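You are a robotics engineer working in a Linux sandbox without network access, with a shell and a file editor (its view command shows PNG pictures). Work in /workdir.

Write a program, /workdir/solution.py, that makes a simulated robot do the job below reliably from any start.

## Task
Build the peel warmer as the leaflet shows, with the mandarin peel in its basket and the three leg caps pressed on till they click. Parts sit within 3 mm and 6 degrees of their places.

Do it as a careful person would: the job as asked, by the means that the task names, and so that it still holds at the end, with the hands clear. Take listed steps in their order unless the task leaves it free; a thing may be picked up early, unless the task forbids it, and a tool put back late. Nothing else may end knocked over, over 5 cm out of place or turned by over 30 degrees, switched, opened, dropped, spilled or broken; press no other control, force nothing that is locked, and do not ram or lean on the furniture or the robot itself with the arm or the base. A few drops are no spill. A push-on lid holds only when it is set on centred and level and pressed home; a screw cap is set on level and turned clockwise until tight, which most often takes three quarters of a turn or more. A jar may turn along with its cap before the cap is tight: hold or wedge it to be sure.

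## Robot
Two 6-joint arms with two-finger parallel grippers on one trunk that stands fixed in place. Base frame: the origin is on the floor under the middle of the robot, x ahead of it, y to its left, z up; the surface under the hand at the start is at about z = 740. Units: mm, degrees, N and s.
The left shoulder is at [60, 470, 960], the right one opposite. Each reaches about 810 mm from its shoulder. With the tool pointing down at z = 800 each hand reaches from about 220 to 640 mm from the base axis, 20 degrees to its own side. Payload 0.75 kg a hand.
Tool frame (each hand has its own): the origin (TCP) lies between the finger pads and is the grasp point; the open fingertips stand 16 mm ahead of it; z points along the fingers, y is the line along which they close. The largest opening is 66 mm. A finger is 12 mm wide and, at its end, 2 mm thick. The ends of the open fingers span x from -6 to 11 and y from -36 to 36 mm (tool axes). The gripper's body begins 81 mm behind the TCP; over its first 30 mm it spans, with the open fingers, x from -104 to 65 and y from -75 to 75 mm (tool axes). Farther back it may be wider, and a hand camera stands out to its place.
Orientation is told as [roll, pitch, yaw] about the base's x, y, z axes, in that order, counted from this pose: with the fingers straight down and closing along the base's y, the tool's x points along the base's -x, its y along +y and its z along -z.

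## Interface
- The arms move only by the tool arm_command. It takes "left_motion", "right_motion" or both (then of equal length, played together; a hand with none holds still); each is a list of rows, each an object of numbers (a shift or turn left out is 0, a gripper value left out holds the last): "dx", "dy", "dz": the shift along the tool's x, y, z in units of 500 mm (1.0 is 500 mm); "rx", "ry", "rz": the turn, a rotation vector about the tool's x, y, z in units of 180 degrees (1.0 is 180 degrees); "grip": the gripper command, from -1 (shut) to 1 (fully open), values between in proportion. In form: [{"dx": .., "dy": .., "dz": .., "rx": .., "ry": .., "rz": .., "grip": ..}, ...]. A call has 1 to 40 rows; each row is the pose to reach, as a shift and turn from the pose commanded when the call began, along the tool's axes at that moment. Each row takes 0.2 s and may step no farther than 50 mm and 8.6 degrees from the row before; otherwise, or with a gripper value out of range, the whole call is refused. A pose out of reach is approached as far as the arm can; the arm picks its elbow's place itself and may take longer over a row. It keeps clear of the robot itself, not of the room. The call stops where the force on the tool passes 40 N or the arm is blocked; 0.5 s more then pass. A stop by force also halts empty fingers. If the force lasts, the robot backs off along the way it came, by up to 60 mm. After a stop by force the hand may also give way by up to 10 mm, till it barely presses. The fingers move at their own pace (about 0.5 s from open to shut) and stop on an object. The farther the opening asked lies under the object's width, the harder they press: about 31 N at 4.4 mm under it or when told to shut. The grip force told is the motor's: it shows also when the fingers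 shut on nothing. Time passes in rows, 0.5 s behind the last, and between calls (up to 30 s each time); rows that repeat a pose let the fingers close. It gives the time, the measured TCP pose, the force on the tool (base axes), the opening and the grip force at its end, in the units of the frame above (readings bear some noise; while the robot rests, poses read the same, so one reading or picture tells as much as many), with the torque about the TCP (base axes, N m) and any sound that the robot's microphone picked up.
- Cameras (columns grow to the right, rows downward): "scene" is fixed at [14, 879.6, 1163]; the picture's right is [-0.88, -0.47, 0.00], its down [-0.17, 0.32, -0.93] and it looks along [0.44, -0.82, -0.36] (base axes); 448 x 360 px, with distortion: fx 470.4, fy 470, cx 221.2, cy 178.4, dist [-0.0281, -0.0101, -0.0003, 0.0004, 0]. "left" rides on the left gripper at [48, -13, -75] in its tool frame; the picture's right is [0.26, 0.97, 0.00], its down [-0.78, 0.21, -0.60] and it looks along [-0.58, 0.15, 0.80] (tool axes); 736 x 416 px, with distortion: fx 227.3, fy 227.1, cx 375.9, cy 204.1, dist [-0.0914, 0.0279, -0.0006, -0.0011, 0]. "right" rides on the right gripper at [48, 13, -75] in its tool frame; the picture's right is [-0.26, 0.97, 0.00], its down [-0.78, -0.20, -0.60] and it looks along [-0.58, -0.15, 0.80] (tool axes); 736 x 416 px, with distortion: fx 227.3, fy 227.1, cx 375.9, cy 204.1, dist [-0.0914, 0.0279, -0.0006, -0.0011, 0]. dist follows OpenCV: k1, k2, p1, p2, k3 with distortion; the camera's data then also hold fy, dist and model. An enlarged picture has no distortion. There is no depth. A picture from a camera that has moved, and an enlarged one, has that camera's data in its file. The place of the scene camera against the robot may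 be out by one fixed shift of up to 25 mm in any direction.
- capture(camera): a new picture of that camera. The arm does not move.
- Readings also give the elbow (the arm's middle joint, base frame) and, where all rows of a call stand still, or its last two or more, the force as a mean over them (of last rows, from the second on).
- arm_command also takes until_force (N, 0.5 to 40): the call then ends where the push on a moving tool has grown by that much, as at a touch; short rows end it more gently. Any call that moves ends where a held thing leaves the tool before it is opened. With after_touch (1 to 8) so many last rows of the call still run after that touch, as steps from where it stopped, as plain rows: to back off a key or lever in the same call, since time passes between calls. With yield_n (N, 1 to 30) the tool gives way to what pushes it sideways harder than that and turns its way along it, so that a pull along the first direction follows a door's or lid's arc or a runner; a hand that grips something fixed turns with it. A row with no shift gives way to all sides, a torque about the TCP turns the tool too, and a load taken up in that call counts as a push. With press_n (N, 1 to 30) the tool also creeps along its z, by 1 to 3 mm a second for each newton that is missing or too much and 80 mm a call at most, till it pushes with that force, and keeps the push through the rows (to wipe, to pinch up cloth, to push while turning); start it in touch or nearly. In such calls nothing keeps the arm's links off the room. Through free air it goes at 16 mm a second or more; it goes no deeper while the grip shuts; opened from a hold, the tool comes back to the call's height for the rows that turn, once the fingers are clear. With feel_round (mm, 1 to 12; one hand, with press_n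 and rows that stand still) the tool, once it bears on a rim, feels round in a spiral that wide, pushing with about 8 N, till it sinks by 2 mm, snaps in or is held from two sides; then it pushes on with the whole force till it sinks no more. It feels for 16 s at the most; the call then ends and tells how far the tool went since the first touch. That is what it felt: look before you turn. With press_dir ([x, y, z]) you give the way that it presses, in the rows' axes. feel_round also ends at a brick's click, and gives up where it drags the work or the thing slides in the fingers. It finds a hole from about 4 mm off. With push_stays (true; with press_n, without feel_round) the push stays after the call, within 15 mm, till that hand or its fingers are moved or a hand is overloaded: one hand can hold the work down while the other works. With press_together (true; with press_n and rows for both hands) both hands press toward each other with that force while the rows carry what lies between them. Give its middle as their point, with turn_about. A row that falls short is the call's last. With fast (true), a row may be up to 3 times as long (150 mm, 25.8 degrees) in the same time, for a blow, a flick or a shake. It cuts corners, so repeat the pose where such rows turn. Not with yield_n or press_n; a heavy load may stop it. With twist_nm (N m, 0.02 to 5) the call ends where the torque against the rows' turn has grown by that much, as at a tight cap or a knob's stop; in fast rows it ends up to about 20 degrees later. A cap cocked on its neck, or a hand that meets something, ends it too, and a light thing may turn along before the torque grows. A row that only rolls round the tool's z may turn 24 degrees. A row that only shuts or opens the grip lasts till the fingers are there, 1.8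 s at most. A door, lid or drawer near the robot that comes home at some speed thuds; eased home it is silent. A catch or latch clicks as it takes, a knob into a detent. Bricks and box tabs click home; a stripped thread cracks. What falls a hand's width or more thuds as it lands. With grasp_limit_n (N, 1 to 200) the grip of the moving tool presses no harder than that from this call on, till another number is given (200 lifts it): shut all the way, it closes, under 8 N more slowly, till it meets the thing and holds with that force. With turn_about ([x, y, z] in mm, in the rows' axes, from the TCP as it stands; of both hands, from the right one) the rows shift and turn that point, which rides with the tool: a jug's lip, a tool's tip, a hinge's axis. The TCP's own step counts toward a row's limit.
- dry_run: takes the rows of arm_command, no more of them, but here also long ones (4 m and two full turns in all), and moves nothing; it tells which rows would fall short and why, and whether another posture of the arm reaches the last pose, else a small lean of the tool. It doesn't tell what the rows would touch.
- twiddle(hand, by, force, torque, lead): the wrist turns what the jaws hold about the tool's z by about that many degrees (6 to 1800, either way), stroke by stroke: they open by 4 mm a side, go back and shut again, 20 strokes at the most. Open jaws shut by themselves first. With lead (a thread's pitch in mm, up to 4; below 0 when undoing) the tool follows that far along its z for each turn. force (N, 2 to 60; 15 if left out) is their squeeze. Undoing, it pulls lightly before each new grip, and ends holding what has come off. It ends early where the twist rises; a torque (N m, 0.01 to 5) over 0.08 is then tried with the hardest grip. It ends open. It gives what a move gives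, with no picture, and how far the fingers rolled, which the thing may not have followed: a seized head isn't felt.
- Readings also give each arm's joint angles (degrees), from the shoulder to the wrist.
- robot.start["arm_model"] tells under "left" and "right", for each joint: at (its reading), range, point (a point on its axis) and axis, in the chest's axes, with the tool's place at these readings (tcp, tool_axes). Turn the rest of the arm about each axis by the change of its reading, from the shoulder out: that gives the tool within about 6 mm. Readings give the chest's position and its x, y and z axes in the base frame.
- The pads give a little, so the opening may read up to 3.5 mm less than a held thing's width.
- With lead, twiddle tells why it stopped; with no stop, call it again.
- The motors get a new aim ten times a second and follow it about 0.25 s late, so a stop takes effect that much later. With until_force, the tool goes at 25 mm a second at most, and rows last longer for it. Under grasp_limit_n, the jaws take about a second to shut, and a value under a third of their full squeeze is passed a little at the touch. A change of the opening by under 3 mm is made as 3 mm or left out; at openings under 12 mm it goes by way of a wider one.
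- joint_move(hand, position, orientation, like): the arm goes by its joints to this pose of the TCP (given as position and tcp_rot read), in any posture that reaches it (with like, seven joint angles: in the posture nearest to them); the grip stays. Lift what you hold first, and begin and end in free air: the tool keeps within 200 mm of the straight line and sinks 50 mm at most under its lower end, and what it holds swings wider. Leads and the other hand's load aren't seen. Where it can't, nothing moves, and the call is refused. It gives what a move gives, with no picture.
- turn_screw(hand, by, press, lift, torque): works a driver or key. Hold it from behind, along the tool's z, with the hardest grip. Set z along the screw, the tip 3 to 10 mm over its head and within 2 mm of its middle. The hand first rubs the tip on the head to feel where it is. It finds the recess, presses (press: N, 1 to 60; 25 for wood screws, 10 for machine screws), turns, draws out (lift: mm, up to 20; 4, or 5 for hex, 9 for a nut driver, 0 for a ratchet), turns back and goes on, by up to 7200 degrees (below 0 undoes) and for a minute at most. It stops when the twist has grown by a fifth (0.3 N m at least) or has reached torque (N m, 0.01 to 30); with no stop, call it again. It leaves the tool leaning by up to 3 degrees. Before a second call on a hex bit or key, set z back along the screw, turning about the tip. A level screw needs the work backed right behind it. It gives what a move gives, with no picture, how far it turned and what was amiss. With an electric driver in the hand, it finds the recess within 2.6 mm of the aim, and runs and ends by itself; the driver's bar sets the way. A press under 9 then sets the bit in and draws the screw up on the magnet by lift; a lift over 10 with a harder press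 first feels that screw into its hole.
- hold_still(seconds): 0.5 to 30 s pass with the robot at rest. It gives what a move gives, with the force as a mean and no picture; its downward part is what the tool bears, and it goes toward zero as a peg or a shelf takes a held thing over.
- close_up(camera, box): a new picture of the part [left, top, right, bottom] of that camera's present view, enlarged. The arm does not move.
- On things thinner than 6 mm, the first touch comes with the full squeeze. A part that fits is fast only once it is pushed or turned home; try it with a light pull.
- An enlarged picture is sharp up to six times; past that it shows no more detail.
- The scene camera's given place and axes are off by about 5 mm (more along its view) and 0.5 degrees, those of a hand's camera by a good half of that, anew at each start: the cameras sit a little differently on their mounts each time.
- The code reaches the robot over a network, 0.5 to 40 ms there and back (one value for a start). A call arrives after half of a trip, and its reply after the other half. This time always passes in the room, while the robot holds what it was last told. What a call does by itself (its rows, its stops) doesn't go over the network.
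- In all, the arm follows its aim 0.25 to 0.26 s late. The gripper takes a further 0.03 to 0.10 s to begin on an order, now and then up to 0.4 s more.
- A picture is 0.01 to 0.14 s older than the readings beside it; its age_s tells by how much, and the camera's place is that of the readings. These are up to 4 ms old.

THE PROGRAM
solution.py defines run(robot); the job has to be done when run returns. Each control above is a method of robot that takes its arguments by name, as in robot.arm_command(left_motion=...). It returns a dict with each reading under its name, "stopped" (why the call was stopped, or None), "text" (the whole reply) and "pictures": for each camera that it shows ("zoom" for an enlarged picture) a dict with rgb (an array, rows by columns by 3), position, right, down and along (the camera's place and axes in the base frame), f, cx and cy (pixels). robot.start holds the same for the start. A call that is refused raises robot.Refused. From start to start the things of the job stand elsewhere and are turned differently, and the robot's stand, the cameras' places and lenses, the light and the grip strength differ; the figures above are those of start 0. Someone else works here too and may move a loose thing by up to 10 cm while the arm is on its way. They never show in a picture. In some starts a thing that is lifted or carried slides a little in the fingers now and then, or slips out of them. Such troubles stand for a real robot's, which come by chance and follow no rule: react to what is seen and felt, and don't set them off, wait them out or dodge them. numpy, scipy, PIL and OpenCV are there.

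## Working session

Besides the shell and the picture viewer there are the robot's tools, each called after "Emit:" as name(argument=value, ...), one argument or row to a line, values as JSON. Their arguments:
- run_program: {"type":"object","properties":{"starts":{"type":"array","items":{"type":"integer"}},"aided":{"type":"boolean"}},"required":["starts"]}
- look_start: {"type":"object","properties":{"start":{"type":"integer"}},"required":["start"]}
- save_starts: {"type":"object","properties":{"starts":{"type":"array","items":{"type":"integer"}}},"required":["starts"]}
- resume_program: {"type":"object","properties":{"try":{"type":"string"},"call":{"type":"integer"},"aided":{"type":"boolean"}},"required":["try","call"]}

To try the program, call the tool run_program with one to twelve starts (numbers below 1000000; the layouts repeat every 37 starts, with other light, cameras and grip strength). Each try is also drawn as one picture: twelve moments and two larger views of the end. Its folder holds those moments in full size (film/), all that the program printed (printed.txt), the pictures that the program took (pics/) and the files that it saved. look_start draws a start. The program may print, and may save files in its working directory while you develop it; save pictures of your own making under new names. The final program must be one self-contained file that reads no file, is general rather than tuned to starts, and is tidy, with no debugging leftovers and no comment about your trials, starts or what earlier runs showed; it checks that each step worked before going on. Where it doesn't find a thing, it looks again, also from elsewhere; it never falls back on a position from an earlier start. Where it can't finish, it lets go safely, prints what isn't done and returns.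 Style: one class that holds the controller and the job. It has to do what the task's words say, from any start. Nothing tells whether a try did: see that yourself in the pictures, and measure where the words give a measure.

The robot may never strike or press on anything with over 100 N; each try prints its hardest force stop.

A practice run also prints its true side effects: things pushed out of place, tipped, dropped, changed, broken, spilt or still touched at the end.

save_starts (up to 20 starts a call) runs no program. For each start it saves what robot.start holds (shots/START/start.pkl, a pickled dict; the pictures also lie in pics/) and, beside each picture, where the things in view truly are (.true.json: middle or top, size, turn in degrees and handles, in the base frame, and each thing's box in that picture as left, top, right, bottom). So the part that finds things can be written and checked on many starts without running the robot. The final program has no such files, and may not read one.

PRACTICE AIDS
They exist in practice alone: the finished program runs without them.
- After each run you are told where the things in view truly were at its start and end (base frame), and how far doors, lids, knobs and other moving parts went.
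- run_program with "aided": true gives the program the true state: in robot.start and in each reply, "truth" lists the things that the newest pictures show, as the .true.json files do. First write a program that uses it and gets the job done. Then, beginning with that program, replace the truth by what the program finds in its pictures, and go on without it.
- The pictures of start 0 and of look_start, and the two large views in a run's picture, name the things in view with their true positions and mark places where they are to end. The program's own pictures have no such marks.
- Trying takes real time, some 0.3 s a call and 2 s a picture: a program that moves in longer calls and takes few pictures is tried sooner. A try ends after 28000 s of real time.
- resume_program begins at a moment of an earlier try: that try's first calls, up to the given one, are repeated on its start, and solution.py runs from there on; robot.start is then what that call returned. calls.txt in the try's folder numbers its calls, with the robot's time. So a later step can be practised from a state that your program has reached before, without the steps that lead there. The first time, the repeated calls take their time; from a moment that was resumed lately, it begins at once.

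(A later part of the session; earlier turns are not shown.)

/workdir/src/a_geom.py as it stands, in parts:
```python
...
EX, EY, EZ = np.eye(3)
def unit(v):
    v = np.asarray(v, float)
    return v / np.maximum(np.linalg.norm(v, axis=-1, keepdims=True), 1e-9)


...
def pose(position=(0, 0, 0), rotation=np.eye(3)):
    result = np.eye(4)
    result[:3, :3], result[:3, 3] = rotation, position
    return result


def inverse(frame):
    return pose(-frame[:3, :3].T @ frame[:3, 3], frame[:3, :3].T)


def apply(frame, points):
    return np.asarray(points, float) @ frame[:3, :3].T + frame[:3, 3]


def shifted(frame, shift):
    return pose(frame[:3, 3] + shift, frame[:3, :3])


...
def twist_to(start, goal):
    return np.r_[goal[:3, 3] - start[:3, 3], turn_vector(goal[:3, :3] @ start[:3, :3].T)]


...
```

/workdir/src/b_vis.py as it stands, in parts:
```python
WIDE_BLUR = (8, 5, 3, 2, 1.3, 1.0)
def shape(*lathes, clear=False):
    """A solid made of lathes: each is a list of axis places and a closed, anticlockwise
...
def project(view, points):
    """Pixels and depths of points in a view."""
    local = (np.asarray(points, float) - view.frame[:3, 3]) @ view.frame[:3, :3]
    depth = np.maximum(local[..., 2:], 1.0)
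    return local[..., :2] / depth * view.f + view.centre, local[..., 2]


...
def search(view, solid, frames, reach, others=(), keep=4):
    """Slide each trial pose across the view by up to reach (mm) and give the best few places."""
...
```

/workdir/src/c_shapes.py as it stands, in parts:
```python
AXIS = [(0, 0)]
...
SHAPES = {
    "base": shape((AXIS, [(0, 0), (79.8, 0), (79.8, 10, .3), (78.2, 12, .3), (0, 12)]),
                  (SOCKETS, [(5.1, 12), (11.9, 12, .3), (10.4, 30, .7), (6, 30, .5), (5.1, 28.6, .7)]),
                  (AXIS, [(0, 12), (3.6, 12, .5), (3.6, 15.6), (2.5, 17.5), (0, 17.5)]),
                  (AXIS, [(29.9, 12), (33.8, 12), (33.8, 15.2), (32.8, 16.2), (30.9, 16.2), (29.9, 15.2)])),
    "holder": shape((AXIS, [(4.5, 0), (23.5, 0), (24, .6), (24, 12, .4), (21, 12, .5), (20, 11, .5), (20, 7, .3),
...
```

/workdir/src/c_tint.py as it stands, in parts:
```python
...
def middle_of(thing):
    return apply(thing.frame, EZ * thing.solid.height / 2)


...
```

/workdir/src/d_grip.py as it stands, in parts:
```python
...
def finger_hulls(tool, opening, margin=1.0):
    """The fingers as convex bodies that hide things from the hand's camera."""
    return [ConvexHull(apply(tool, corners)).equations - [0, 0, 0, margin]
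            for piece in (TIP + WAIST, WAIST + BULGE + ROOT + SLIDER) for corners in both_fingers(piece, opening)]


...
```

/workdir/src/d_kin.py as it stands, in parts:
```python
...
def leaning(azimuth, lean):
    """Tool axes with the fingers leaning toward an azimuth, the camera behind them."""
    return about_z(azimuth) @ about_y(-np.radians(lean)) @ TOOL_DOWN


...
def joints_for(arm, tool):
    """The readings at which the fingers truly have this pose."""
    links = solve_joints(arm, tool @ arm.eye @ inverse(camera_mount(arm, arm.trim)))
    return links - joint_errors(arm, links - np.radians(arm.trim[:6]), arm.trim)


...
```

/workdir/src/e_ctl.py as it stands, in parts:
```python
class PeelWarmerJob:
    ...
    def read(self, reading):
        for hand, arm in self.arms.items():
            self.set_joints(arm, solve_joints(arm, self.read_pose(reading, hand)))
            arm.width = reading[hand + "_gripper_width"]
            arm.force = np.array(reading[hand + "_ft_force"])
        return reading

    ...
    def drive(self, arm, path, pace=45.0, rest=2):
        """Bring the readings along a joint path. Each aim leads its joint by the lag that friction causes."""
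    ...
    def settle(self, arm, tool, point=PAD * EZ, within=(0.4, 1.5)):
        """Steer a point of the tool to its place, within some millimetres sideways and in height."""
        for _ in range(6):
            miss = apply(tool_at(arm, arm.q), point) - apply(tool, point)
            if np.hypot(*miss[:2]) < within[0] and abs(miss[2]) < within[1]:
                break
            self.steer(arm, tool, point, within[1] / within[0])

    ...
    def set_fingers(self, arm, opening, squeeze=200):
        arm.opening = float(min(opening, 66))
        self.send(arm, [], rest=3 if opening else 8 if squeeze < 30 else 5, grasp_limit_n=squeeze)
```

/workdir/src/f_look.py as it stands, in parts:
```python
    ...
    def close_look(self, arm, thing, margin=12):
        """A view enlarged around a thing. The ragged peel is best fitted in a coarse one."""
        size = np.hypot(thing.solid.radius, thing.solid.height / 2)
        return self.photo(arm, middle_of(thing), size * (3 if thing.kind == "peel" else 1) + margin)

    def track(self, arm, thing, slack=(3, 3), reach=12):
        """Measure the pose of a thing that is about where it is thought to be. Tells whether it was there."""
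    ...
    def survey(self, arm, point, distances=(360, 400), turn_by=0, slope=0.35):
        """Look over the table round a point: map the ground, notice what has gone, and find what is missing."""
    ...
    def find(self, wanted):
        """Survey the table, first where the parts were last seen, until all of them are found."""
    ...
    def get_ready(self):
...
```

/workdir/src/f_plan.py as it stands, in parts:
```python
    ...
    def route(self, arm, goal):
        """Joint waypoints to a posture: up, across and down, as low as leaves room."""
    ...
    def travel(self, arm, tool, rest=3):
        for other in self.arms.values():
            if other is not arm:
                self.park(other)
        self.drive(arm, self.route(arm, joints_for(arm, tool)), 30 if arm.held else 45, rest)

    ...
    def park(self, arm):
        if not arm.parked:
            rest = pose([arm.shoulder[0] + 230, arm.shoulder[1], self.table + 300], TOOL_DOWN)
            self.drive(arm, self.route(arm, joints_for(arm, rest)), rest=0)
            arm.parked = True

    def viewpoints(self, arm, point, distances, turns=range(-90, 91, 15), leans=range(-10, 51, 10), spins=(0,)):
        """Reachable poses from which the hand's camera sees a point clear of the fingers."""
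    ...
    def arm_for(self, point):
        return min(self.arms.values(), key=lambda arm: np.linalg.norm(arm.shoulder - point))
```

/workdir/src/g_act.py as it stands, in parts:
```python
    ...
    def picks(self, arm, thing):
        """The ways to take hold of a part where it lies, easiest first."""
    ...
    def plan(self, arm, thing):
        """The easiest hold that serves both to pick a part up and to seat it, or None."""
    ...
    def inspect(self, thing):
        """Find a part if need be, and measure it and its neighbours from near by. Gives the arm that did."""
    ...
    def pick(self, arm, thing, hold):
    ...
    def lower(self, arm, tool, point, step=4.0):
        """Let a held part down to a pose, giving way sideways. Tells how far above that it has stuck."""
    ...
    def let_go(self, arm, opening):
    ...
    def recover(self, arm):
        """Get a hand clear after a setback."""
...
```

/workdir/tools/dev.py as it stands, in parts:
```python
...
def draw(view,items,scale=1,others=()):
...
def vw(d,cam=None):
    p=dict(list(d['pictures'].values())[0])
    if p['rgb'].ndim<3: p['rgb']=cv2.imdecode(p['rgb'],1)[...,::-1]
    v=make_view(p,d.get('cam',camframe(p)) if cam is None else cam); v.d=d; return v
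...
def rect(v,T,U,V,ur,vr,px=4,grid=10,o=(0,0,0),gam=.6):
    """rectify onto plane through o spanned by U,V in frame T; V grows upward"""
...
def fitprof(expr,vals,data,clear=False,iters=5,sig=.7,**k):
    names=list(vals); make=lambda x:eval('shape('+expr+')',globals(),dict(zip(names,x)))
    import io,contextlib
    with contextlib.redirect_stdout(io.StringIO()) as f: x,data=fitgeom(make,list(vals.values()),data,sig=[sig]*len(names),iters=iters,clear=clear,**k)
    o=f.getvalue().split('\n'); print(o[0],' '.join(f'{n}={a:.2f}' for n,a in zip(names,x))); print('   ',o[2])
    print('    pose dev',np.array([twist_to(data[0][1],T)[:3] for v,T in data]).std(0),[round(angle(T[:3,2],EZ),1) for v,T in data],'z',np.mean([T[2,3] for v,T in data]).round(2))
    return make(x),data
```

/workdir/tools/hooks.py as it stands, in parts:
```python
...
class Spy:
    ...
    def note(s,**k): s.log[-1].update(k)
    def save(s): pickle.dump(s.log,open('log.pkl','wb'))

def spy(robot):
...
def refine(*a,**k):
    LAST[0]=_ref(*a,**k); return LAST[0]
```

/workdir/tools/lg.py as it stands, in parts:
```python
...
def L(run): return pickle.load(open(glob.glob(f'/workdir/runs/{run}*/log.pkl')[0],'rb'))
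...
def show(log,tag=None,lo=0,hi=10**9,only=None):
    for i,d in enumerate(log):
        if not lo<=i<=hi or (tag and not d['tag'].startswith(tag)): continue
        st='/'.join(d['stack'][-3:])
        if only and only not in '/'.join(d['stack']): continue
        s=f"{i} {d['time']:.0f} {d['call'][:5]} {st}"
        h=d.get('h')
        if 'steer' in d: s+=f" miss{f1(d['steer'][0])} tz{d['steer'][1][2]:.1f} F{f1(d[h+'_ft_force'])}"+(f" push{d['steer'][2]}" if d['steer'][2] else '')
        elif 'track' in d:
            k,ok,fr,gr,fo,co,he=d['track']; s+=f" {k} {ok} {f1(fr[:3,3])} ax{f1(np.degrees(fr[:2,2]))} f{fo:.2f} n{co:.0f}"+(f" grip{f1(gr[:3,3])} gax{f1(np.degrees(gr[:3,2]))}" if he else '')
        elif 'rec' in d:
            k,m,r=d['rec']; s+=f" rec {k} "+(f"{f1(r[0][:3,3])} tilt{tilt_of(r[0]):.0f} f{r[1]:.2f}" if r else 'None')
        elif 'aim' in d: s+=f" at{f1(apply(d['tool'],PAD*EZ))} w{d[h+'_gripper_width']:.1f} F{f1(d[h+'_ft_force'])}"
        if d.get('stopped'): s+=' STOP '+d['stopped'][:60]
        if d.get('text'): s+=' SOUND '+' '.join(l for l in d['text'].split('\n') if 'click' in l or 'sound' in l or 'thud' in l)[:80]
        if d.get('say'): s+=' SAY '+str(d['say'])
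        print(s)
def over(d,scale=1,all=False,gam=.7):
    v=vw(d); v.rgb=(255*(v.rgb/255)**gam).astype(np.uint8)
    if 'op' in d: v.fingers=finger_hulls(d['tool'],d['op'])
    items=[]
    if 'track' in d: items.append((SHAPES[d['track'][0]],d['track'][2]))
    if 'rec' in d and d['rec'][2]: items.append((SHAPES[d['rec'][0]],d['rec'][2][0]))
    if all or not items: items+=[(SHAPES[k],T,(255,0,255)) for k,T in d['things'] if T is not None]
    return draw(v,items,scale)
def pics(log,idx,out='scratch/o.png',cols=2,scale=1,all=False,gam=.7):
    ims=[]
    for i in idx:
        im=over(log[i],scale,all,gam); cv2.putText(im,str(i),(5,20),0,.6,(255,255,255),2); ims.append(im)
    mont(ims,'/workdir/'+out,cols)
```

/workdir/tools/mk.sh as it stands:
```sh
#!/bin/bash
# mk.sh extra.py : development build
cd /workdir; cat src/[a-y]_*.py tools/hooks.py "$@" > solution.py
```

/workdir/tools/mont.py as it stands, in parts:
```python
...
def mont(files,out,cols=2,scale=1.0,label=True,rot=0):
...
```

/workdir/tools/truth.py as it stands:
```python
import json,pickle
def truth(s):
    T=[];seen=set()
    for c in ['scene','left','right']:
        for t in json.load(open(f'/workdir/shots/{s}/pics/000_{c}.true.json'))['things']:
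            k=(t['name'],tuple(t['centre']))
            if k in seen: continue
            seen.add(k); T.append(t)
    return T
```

```bash
cd /workdir && sed -i "s/{d\['time'\]:.0f}/{d.get('time',0):.0f}/" tools/lg.py && python3 -c "
exec(open('tools/lg.py').read())
log=L('016_start22'); 
show(log,'leg1')
"
```

```text
420 484 arm_c inspect/survey at[426.0 -26.6 885.7] w0.0 F[7.5 -10.3 -0.4]
421 486 arm_c inspect/survey/travel at[494.3 210.3 989.6] w0.0 F[10.0 -5.9 0.0]
422 0 captu inspect/survey
423 0 close inspect rec leg [558.9 163.8 741.3] tilt0 f0.66
424 489 arm_c pick/grip_at at[493.9 211.4 989.7] w29.0 F[8.6 -4.6 0.4]
425 491 arm_c pick/grip_at/travel at[541.1 174.9 881.5] w29.0 F[-7.9 5.4 -0.1]
426 0 close pick/grip_at/track leg True [558.1 164.6 743.8] ax[-0.0 0.2] f0.62 n87
427 493 arm_c pick/grip_at/slide at[550.0 169.1 849.7] w29.0 F[-7.8 5.1 1.6]
428 0 close pick/grip_at/track leg True [557.3 164.9 746.0] ax[-0.3 0.4] f0.72 n89
429 494 arm_c pick/grip_at/steer miss[0.4 -1.8 1.0] tz842.1 F[-7.0 4.5 1.9]
430 495 arm_c pick/grip_at/steer miss[1.7 -0.4 1.7] tz834.6 F[-5.2 3.7 1.1]
431 496 arm_c pick/grip_at/steer miss[0.4 1.8 -1.7] tz829.9 F[-6.1 4.0 1.3]
432 497 arm_c grip_at/settle/steer miss[-1.5 0.2 -0.3] tz828.0 F[-8.0 4.5 1.2]
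433 498 arm_c grip_at/settle/steer miss[0.3 -0.7 -0.2] tz828.0 F[-9.8 6.4 0.8]
434 500 arm_c pick/grip_at at[557.2 164.8 827.9] w13.8 F[-8.4 5.3 0.2]
435 500 arm_c pick/steer miss[-0.8 0.3 -2.2] tz749.0 F[-7.6 5.2 -1.6]
436 502 arm_c pick/steer miss[-0.9 0.6 -1.4] tz753.0 F[-8.7 4.7 -0.5]
437 503 arm_c pick/steer miss[0.4 0.2 1.0] tz758.0 F[-8.5 5.7 -1.1]
438 504 arm_c pick/steer miss[0.2 0.6 0.7] tz763.0 F[-9.7 5.7 -1.3]
439 505 arm_c pick/slide at[555.7 164.5 861.7] w13.8 F[11.2 -7.0 -2.3]
440 0 close pick/track leg True [554.9 165.4 781.0] ax[0.0 0.4] f0.63 n90 grip[27.9 0.2 86.5] gax[-19.3 0.2 -53.9]
441 508 arm_c put_on/travel at[442.1 55.3 875.9] w13.8 F[8.3 -8.7 -3.6]
442 0 close put_on/track leg True [441.1 57.6 795.8] ax[-0.3 0.0] f0.57 n89 grip[28.3 0.6 85.5] gax[-19.1 -0.1 -54.0]
443 0 close put_on/track base True [476.1 4.1 740.2] ax[0.1 -0.2] f0.60 n332
444 509 arm_c put_on/steer miss[0.1 1.9 1.0] tz782.4 F[8.3 -10.0 -3.0]
445 510 arm_c put_on/settle/steer miss[-0.1 0.3 -0.2] tz782.4 F[8.8 -9.8 -2.3]
446 0 close put_on/track leg True [443.6 59.2 782.1] ax[-1.1 1.2] f0.63 n90 grip[28.9 0.4 85.0] gax[-19.3 -0.0 -53.9]
447 0 close put_on/track base True [475.9 4.2 740.1] ax[-0.0 -0.2] f0.59 n327
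448 511 arm_c put_on/steer miss[1.4 -1.5 3.2] tz774.3 F[7.7 -7.7 -1.0]
449 512 arm_c put_on/settle/steer miss[-0.3 0.1 0.9] tz774.3 F[7.6 -7.7 -2.4]
450 0 close put_on/track leg True [443.6 58.5 774.6] ax[-1.6 1.9] f0.65 n89 grip[29.3 0.2 84.8] gax[-19.5 0.1 -53.9]
451 0 close put_on/track base True [476.0 3.9 740.2] ax[-0.0 -0.3] f0.56 n321
452 513 arm_c put_on/settle/steer miss[-0.7 -0.6 2.8] tz772.4 F[6.8 -8.3 -1.9]
453 514 arm_c put_on/settle/steer miss[-0.3 -0.1 2.3] tz772.4 F[7.0 -7.8 -0.5]
454 515 arm_c put_on/settle/steer miss[-0.0 -0.3 -0.2] tz772.4 F[7.4 -7.6 -1.4]
455 517 arm_c put_on/lower/steer miss[0.4 1.4 2.1] tz768.1 F[-6.7 8.2 1.1]
456 518 arm_c put_on/lower/steer miss[1.3 -0.2 3.9] tz766.2 F[-3.6 6.1 3.9]
457 518 arm_c put_on/lower/steer miss[2.7 -1.9 3.8] tz766.1 F[-6.4 7.4 5.9]
458 519 arm_c put_on/let_go at[449.8 54.6 849.3] w13.8 F[-2.9 2.4 2.9]
459 521 arm_c put_on/let_go at[449.8 54.6 849.0] w21.8 F[-3.4 2.6 1.5]
460 522 arm_c put_on/let_go/steer miss[-1.6 2.4 -3.5] tz853.7 F[-6.4 7.7 -1.0]
461 524 arm_c put_on/let_go/slide at[434.5 70.2 904.6] w21.8 F[7.4 -6.7 -1.2]
462 0 close put_on/track base True [476.2 4.1 740.3] ax[-0.0 -0.2] f0.60 n362
463 0 close put_on/track leg False [447.9 55.7 769.9] ax[0.1 0.6] f0.31 n101
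```

```bash
cd /workdir && python3 -c "
exec(open('tools/lg.py').read())
log=L('016_start22'); 
pics(log,[440,450,451,463],scale=1)
"
```

```text
(no output)
```

View /workdir/scratch/o.png

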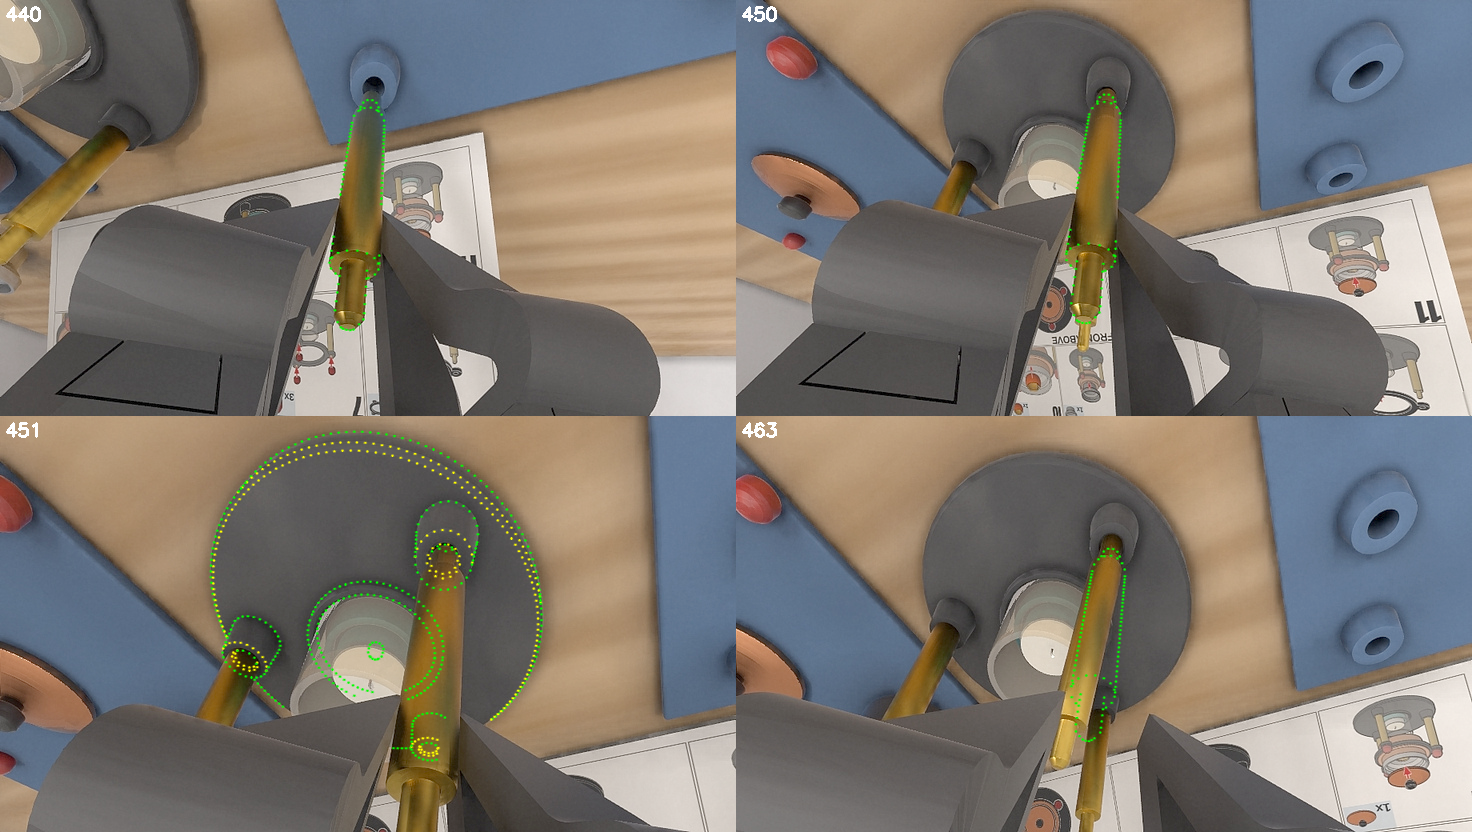

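```bash
cd /workdir && python3 -c "
exec(open('tools/truth.py').read())
for t in truth(22): print(t)
" | cut -c1-220
python3 -c "
exec(open('tools/lg.py').read())
log=L('016_start22'); 
ims=[]
for i in (426,428,440,446):
    im=over(log[i],3); v=vw(log[i]); T=log[i]['track'][2]
    p=project(v,apply(T,np.array([[0,0,0],[0,0,119.]])))[0]*3; x=int(p[:,0].mean()); ims.append(im[:, max(0,x-170):x+170])
mont(ims,'scratch/o.png',4)
"
```

```text
{'name': 'peel warmer base', 'centre': [476.0, 3.0, 755.0], 'size': [160.0, 160.0, 30.0], 'yaw': -90.0, 'tilt': 0, 'foot_top_z': [740.0, 770.0], 'box': [181, 169, 230, 196]}
{'name': 'tealight holder', 'centre': [327.0, 430.0, 754.0], 'size': [48.0, 47.0, 12.0], 'yaw': -78.0, 'tilt': 0, 'foot_top_z': [748.0, 760.0], 'box': [137, 255, 159, 272]}
{'name': 'tealight', 'centre': [294.0, 180.0, 755.0], 'size': [38.0, 38.0, 16.0], 'yaw': -55.0, 'tilt': 24, 'foot_top_z': [737.0, 773.0]}
{'name': 'glass chimney', 'centre': [343.0, 336.0, 774.0], 'size': [58.0, 58.0, 52.0], 'yaw': -90.0, 'tilt': 0, 'foot_top_z': [748.0, 800.0], 'box': [157, 220, 182, 251]}
{'name': 'brass leg', 'centre': [423.0, 166.0, 807.0], 'size': [15.0, 15.0, 119.0], 'yaw': -90.0, 'tilt': 0, 'foot_top_z': [748.0, 867.0], 'box': [184, 167, 191, 203]}
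{'name': 'brass leg', 'centre': [488.0, 166.0, 807.0], 'size': [15.0, 15.0, 119.0], 'yaw': -90.0, 'tilt': 0, 'foot_top_z': [748.0, 867.0], 'box': [165, 162, 172, 197]}
{'name': 'brass leg', 'centre': [553.0, 166.0, 807.0], 'size': [15.0, 15.0, 119.0], 'yaw': -90.0, 'tilt': 0, 'foot_top_z': [748.0, 867.0], 'box': [147, 156, 154, 191]}
{'name': 'pot ring', 'centre': [498.0, 326.0, 759.0], 'size': [129.0, 126.0, 8.0], 'yaw': -90.0, 'tilt': 0, 'foot_top_z': [755.0, 763.0], 'box': [106, 210, 156, 239]}
{'name': 'copper pot', 'centre': [510.0, -158.0, 776.0], 'size': [100.0, 98.0, 56.0], 'yaw': -90.0, 'tilt': 0, 'foot_top_z': [748.0, 804.0], 'box': [211, 142, 229, 167]}
{'name': 'steeping basket', 'centre': [616.0, -326.0, 764.0], 'size': [86.0, 86.0, 49.0], 'yaw': -37.0, 'tilt': 0, 'foot_top_z': [740.0, 789.0], 'box': [216, 128, 227, 143]}
{'name': 'mandarin peel', 'centre': [359.0, -402.0, 758.0], 'size': [36.0, 36.0, 20.0], 'yaw': 21.0, 'tilt': 0, 'foot_top_z': [748.0, 768.0], 'box': [295, 143, 305, 151]}
{'name': 'copper lid', 'centre': [407.0, -230.0, 764.0], 'size': [79.0, 79.0, 33.0], 'yaw': -90.0, 'tilt': 0, 'foot_top_z': [748.0, 781.0], 'box': [256, 152, 276, 167]}
{'name': 'leg cap', 'centre': [436.0, -357.0, 757.0], 'size': [18.0, 18.0, 18.0], 'yaw': 83.0, 'tilt': 0, 'foot_top_z': [748.0, 766.0], 'box': [272, 145, 277, 150]}
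{'name': 'leg cap', 'centre': [354.0, -99.0, 757.0], 'size': [18.0, 18.0, 18.0], 'yaw': 41.0, 'tilt': 0, 'foot_top_z': [748.0, 766.0], 'box': [257, 174, 262, 181]}
{'name': 'leg cap', 'centre': [291.0, -250.0, 757.0], 'size': [18.0, 18.0, 18.0], 'yaw': -123.0, 'tilt': 0, 'foot_top_z': [748.0, 766.0], 'box': [296, 163, 302, 169]}
{'name': 'peel warmer parts board', 'centre': [443.0, 281.0, 753.0], 'size': [310.0, 290.0, 26.0], 'yaw': -90.0, 'tilt': 0, 'foot_top_z': [740.0, 766.0], 'box': [68, 188, 232, 274]}
```

View /workdir/scratch/o.png

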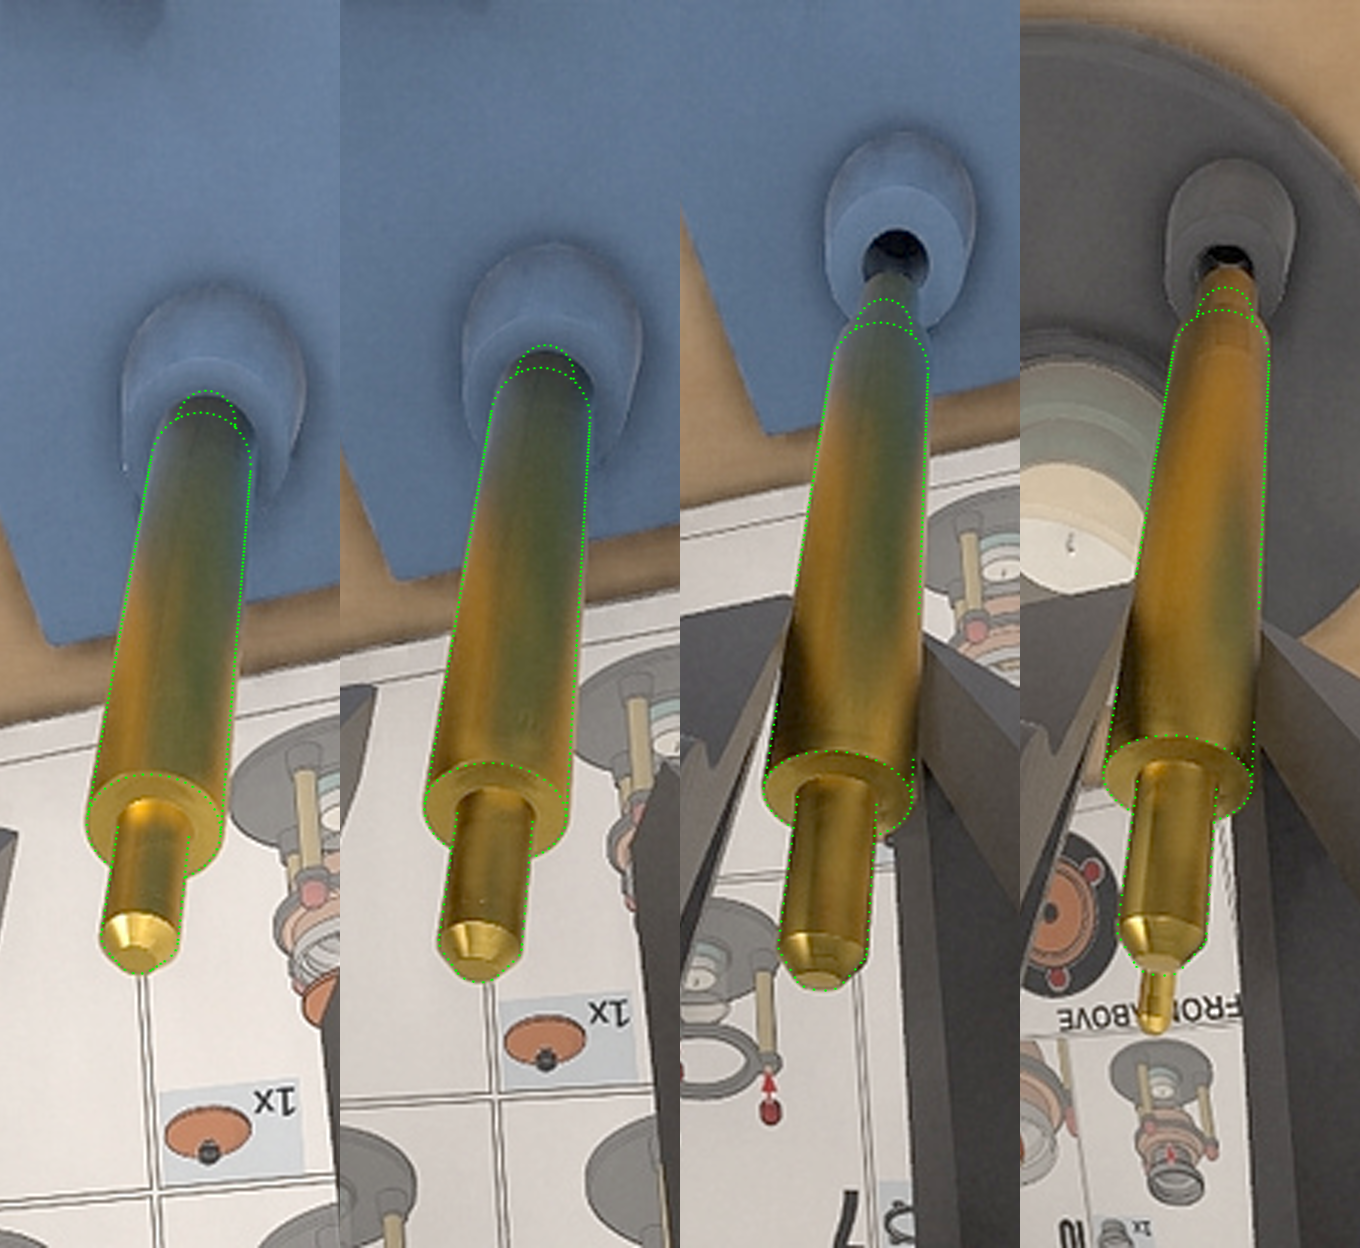

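```bash
cd /workdir && cat > scratch/x8.py <<'E'
def run(robot):
    r,j=spy(robot)
    try:
        j.get_ready()
        point = j.base.frame[:3, 3] + 50 * EX
        j.survey(j.arm_for(point), point)
        j.find(j.parts)
        for kind in ('leg','ring','cap','lid','basket','pot','holder','peel'):
            r.tag=kind; arm=None
            thing=next(t for t in j.parts if t.kind==kind and t.frame is not None)
            try:
                arm=j.inspect(thing); hold=j.plan(arm,thing)
                if hold is None: print(kind,'no plan'); continue
                was=thing.frame.copy(); j.pick(arm,thing,hold); 
                other=[a for a in j.arms.values() if a is not arm][0]; s=np.sign(arm.shoulder[1])
                P=np.array([400,20*s,1000.])
                for lean in (10,45,80):
                    j.drive(arm,j.route(arm,joints_for(arm,pose(P,leaning(-75*s,lean)))),30,3); arm.parked=True
                    m=middle_of(thing)
                    j.track(arm,thing,(2,4))
                    opts=list(j.viewpoints(other,m,(190,),range(0,int(-31*-s),int(15*s)),range(50,101,10)))
                    o=min(opts,key=lambda o:o.strain+20*abs(o.sight[2]))
                    if other.opening: j.set_fingers(other,0)
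                    j.drive(other,[o.q],45,4)
                    j.close_look(other,thing); r.note(side=(kind,thing.frame.copy()))
                arm.parked=False; j.park(other)
                tool=was@inverse(thing.grip)
                j.travel(arm,shifted(tool,35*EZ)); j.settle(arm,shifted(tool,22*EZ),thing.grip[:3,3]); j.lower(arm,tool,thing.grip[:3,3]); j.let_go(arm,thing.width+10)
            except RuntimeError as e:
                print(kind,e)
                if arm: j.recover(arm)
    finally: r.save(); print('cpu',time.process_time())
E
tools/mk.sh scratch/x8.py
```

```text
(no output)
```

Emit:
run_program(
  starts=[9],
)

```text
start 9: the program crashed; ended at 131 s after 101 calls; force stops 0; side effects: none; picture: runs/017_start9/film.png
truly, at the start (base frame, mm): peel warmer base middle [476.0, 11.0, 755.0], turned -83.0 degrees; tealight holder middle [309.0, 120.0, 753.0], turned 37.0 degrees; tealight middle [293.0, 241.0, 756.0], turned 93.0 degrees; glass chimney middle [303.0, 359.0, 774.0], turned -30.0 degrees; brass leg middle [415.0, 165.0, 807.0], turned -90.0 degrees; brass leg middle [480.0, 165.0, 807.0], turned -90.0 degrees; brass leg middle [545.0, 165.0, 807.0], turned -90.0 degrees; pot ring middle [489.0, 325.0, 759.0], turned -90.0 degrees; copper pot middle [510.0, -158.0, 776.0], turned -90.0 degrees; steeping basket middle [570.0, -323.0, 772.0], turned 13.0 degrees; mandarin peel middle [282.0, -190.0, 755.0], turned 44.0 degrees; copper lid middle [373.0, -164.0, 764.0], turned 98.0 degrees; leg cap middle [361.0, -371.0, 757.0], turned 171.0 degrees; leg cap middle [492.0, -344.0, 757.0], turned -22.0 degrees; leg cap middle [455.0, -284.0, 757.0], turned 15.0 degrees; peel warmer parts board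 middle [435.0, 280.0, 753.0], turned -90.0 degrees
truly, at the end (base frame, mm): peel warmer base middle [476.0, 11.0, 755.0], turned -83.0 degrees; tealight holder middle [309.0, 120.0, 753.0], turned 37.0 degrees; tealight middle [293.0, 241.0, 756.0], turned 93.0 degrees; glass chimney middle [303.0, 359.0, 774.0], turned -30.0 degrees; brass leg middle [415.0, 165.0, 807.0], turned -90.0 degrees; brass leg middle [480.0, 165.0, 807.0], turned -90.0 degrees; brass leg middle [545.0, 165.0, 807.0], turned -90.0 degrees; pot ring middle [489.0, 325.0, 759.0], turned -90.0 degrees; copper pot middle [510.0, -158.0, 776.0], turned -90.0 degrees; steeping basket middle [570.0, -323.0, 772.0], turned 13.0 degrees; mandarin peel middle [282.0, -190.0, 755.0], turned 44.0 degrees; copper lid middle [373.0, -164.0, 764.0], turned 98.0 degrees; leg cap middle [361.0, -371.0, 757.0], turned 171.0 degrees; leg cap middle [492.0, -344.0, 757.0], turned -22.0 degrees; leg cap middle [455.0, -284.0, 757.0], turned 15.0 degrees; peel warmer parts board middle [435.0, 280.0, 753.0], turned -90.0 degrees
cpu 30.989493662
Traceback (most recent call last):
  File "solution.py", line 1539, in run
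    arm=j.inspect(thing); hold=j.plan(arm,thing)
                               ~~~~~~^^^^^^^^^^^
  File "solution.py", line 1307, in plan
    placings[key] = self.placing(arm, thing, inverse(option.hold))[0] if usable else np.inf
                    ~~~~~~~~~~~~^^^^^^^^^^^^^^^^^^^^^^^^^^^^^^^^^^
  File "solution.py", line 1289, in placing
    seat, best = self.seat(thing), (np.inf, None)
                 ~~~~~~~~~^^^^^^^
  File "solution.py", line 1249, in seat
    place = SOCKETS[thing.place] if thing.kind in ("leg", "cap") else (0, 0)
            ~~~~~~~^^^^^^^^^^^^^
TypeError: list indices must be integers or slices, not NoneType
```

```bash
cd /workdir && python3 - <<'E'
s=open('scratch/x8.py').read()
s=s.replace("hold=j.plan(arm,thing)","o=min(j.picks(arm,thing),key=lambda o:o.cost+((o.lean-22)/20)**2,default=None); hold=o and o.hold")
open('scratch/x8.py','w').write(s)
E
tools/mk.sh scratch/x8.py
```

```text
(no output)
```

Emit:
run_program(
  starts=[9],
)

```text
start 9: the program ran to its end; ended at 688 s after 486 calls; force stops 0; side effects: none; picture: runs/018_start9/film.png
truly, at the start (base frame, mm): peel warmer base middle [476.0, 11.0, 755.0], turned -83.0 degrees; tealight holder middle [309.0, 120.0, 753.0], turned 37.0 degrees; tealight middle [293.0, 241.0, 756.0], turned 93.0 degrees; glass chimney middle [303.0, 359.0, 774.0], turned -30.0 degrees; brass leg middle [415.0, 165.0, 807.0], turned -90.0 degrees; brass leg middle [480.0, 165.0, 807.0], turned -90.0 degrees; brass leg middle [545.0, 165.0, 807.0], turned -90.0 degrees; pot ring middle [489.0, 325.0, 759.0], turned -90.0 degrees; copper pot middle [510.0, -158.0, 776.0], turned -90.0 degrees; steeping basket middle [570.0, -323.0, 772.0], turned 13.0 degrees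; mandarin peel middle [282.0, -190.0, 755.0], turned 44.0 degrees; copper lid middle [373.0, -164.0, 764.0], turned 98.0 degrees; leg cap middle [361.0, -371.0, 757.0], turned 171.0 degrees; leg cap middle [492.0, -344.0, 757.0], turned -22.0 degrees; leg cap middle [455.0, -284.0, 757.0], turned 15.0 degrees; peel warmer parts board middle [435.0, 280.0, 753.0], turned -90.0 degrees
truly, at the end (base frame, mm): peel warmer base middle [476.0, 11.0, 755.0], turned -83.0 degrees; tealight holder middle [312.0, 121.0, 753.0], turned 38.0 degrees; tealight middle [293.0, 241.0, 756.0], turned 93.0 degrees; glass chimney middle [303.0, 359.0, 774.0], turned -30.0 degrees; brass leg middle [415.0, 165.0, 807.0], turned -90.0 degrees; brass leg middle [480.0, 165.0, 807.0], turned -90.0 degrees; brass leg middle [492.0, 200.0, 762.0], turned -129.0 degrees; pot ring middle [489.0, 325.0, 759.0], turned -90.0 degrees; copper pot middle [510.0, -157.0, 776.0], turned -90.0 degrees; steeping basket middle [570.0, -322.0, 772.0], turned 13.0 degrees; mandarin peel middle [279.0, -191.0, 755.0], turned 45.0 degrees; copper lid middle [374.0, -162.0, 764.0], turned 99.0 degrees; leg cap middle [362.0, -370.0, 757.0], turned 172.0 degrees; leg cap middle [492.0, -344.0, 757.0], turned -22.0 degrees; leg cap middle [455.0, -284.0, 757.0], turned 15.0 degrees; peel warmer parts board middle [435.0, -250.0, 744.0], turned -90.0 degrees
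cpu 54.397174355
```

```bash
cd /workdir && python3 -c "
exec(open('tools/lg.py').read())
log=L('018_start9'); 
idx=[i for i,d in enumerate(log) if 'side' in d]; print(idx)
ims=[]
for i in idx:
    im=vw(log[i]).rgb[::-1,::-1]; im=np.ascontiguousarray((255*(im/255)**.7).astype(np.uint8)[:,120:-120]); cv2.putText(im,str(i),(5,20),0,.6,(255,255,255),2); ims.append(im)
mont(ims,'scratch/o.png',6,scale=.55)
"
```

```text
[124, 128, 132, 166, 170, 174, 219, 223, 227, 267, 271, 275, 315, 319, 323, 367, 371, 375, 419, 423, 427, 463, 467, 471]
```

View /workdir/scratch/o.png

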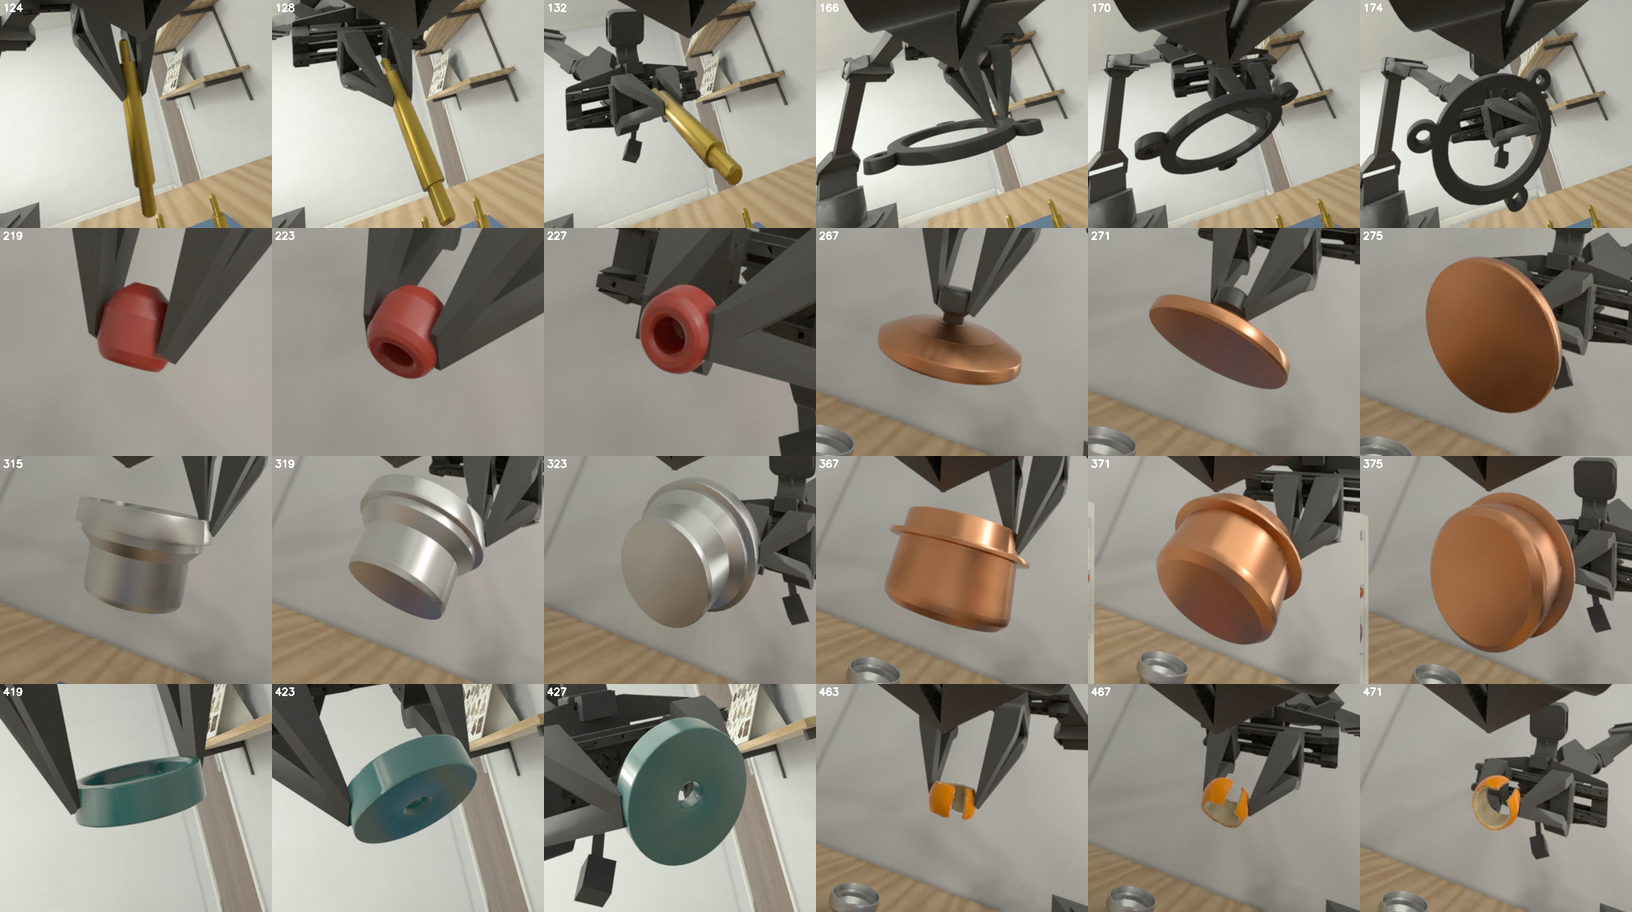

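```bash
cd /workdir && cat > scratch/s1.py <<'E'
exec(open('tools/lg.py').read())
log=L('018_start9')
def side(i,S=None,slack=(8,6)):
    d=log[i]; v=vw(d); k,T=d['side']; S=S or SHAPES[k]
    eye=v.frame[:3,3]
    tr=search(v,S,[shifted(T,(T[:3,3]-eye)*a) for a in(-.04,0,.04)],15,keep=3)
    f=max((refine([v],S,t,slack,blur=(14,)+WIDE_BLUR) for t in tr+[T]),key=lambda f:f.found)
    return v,f.frame,f.found,twist_to(T,f.frame)
def prof(v,T,rr,zz,px=6,grid=5,S=None):
    e=apply(inverse(T),v.frame[:3,3]); U=unit(np.cross(EZ,e))
    im=rect(v,T,U,EZ,rr,zz,px,grid,gam=.7)
    return im
E
python3 -c "
exec(open('scratch/s1.py').read())
ims=[]
for i in (124,128):
    v,T,f,t=side(i); print(f,t[:3],np.degrees(t[3:]), apply(inverse(T),v.frame[:3,3]))
    ims.append(prof(v,T,(-14,14),(-6,126),7))
mont(ims,'scratch/o.png',2)
"
```

```text
0.5782395296693785 [-1.19 -0.25  1.07] [-3.64  0.25  0.23] [178.5  -70.02  76.54]
0.4145323883915666 [ 2.76  5.63 -1.13] [ 2.44  1.13 -0.22] [165.15 -77.79  -8.19]
```

View /workdir/scratch/o.png

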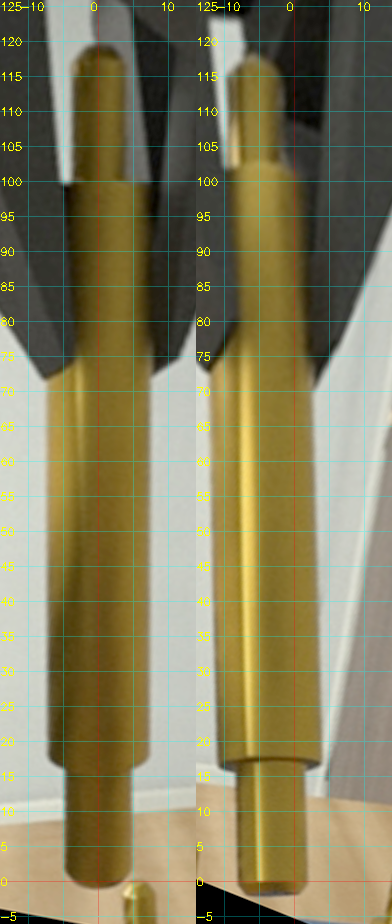

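```bash
cd /workdir && cat >> scratch/s1.py <<'E'
def hand(lg,kind,held=True):
    out=[]
    for d in lg:
        if 'track' in d and d['track'][0]==kind and d['track'][1] and d['track'][6]==held:
            v=vw(d); v.fingers=finger_hulls(d['tool'],d['op']); out.append((v,d['track'][2]))
    return out
def sides(idx,S):
    out=[]
    for i in idx:
        v,T,f,t=side(i,S); h=log[i-3]; 
        tool=[d for d in log[:i] if 'track' in d][-1]; v.fingers=finger_hulls(T@inverse(tool['track'][3]),tool['op'],2); out.append((v,T))
    return out
E
python3 -c "
exec(open('scratch/s1.py').read())
ex='(AXIS,[(0,0),(a,0,.5),(b,c,.5),(b,d),(7.5,d,1),(7.5,e,1),(f,e,.5),(f,g,.7),(h,119,.7),(0,119)])'
vals=dict(a=3.8,b=4.9,c=1.5,d=17.5,e=100,f=3.8,g=116.5,h=2)
S=eval('shape('+ex+')',globals(),vals)
l2=L('016_start22')
D=sides((124,128,132),S)
H=hand(log,'leg')+hand(l2,'leg')[::2]
S,D2=fitprof(ex,vals,D*3+H,iters=8,blur=(5,3,2,1.3,1))
ims=[prof(v,T,(-14,14),(-6,126),7) for v,T in D2[:2]]
for v,T in D2[2:3]+D2[9:10]+D2[-2:]:
    im=draw(v,[(S,T)],2.2); p=project(v,apply(T,np.array([[0,0,0],[0,0,119.]])))[0]*2.2; x=int(p[:,0].mean()); ims.append(im[:, max(0,x-130):x+130])
mont(ims,'scratch/o.png',6)
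"
```

```text
found [0.76 0.4  0.74 0.76 0.4  0.74 0.76 0.4  0.74 0.63 0.54 0.64 0.7  0.73 0.63 0.65 0.5  0.62 0.67] a=3.82 b=4.91 c=1.48 d=18.05 e=99.66 f=4.00 g=116.57 h=1.89
    sd [0.34 0.14 0.39 0.34 0.33 0.13 0.32 0.31]
    pose dev [50.95 78.26 70.67] [np.float64(8.3), np.float64(19.7), np.float64(59.6), np.float64(8.3), np.float64(19.7), np.float64(59.6), np.float64(8.3), np.float64(19.7), np.float64(59.6), np.float64(0.2), np.float64(10.0), np.float64(25.1), np.float64(60.1), np.float64(1.7), np.float64(0.3), np.float64(1.1), np.float64(0.8), np.float64(0.3), np.float64(0.9)] z 872.5
```

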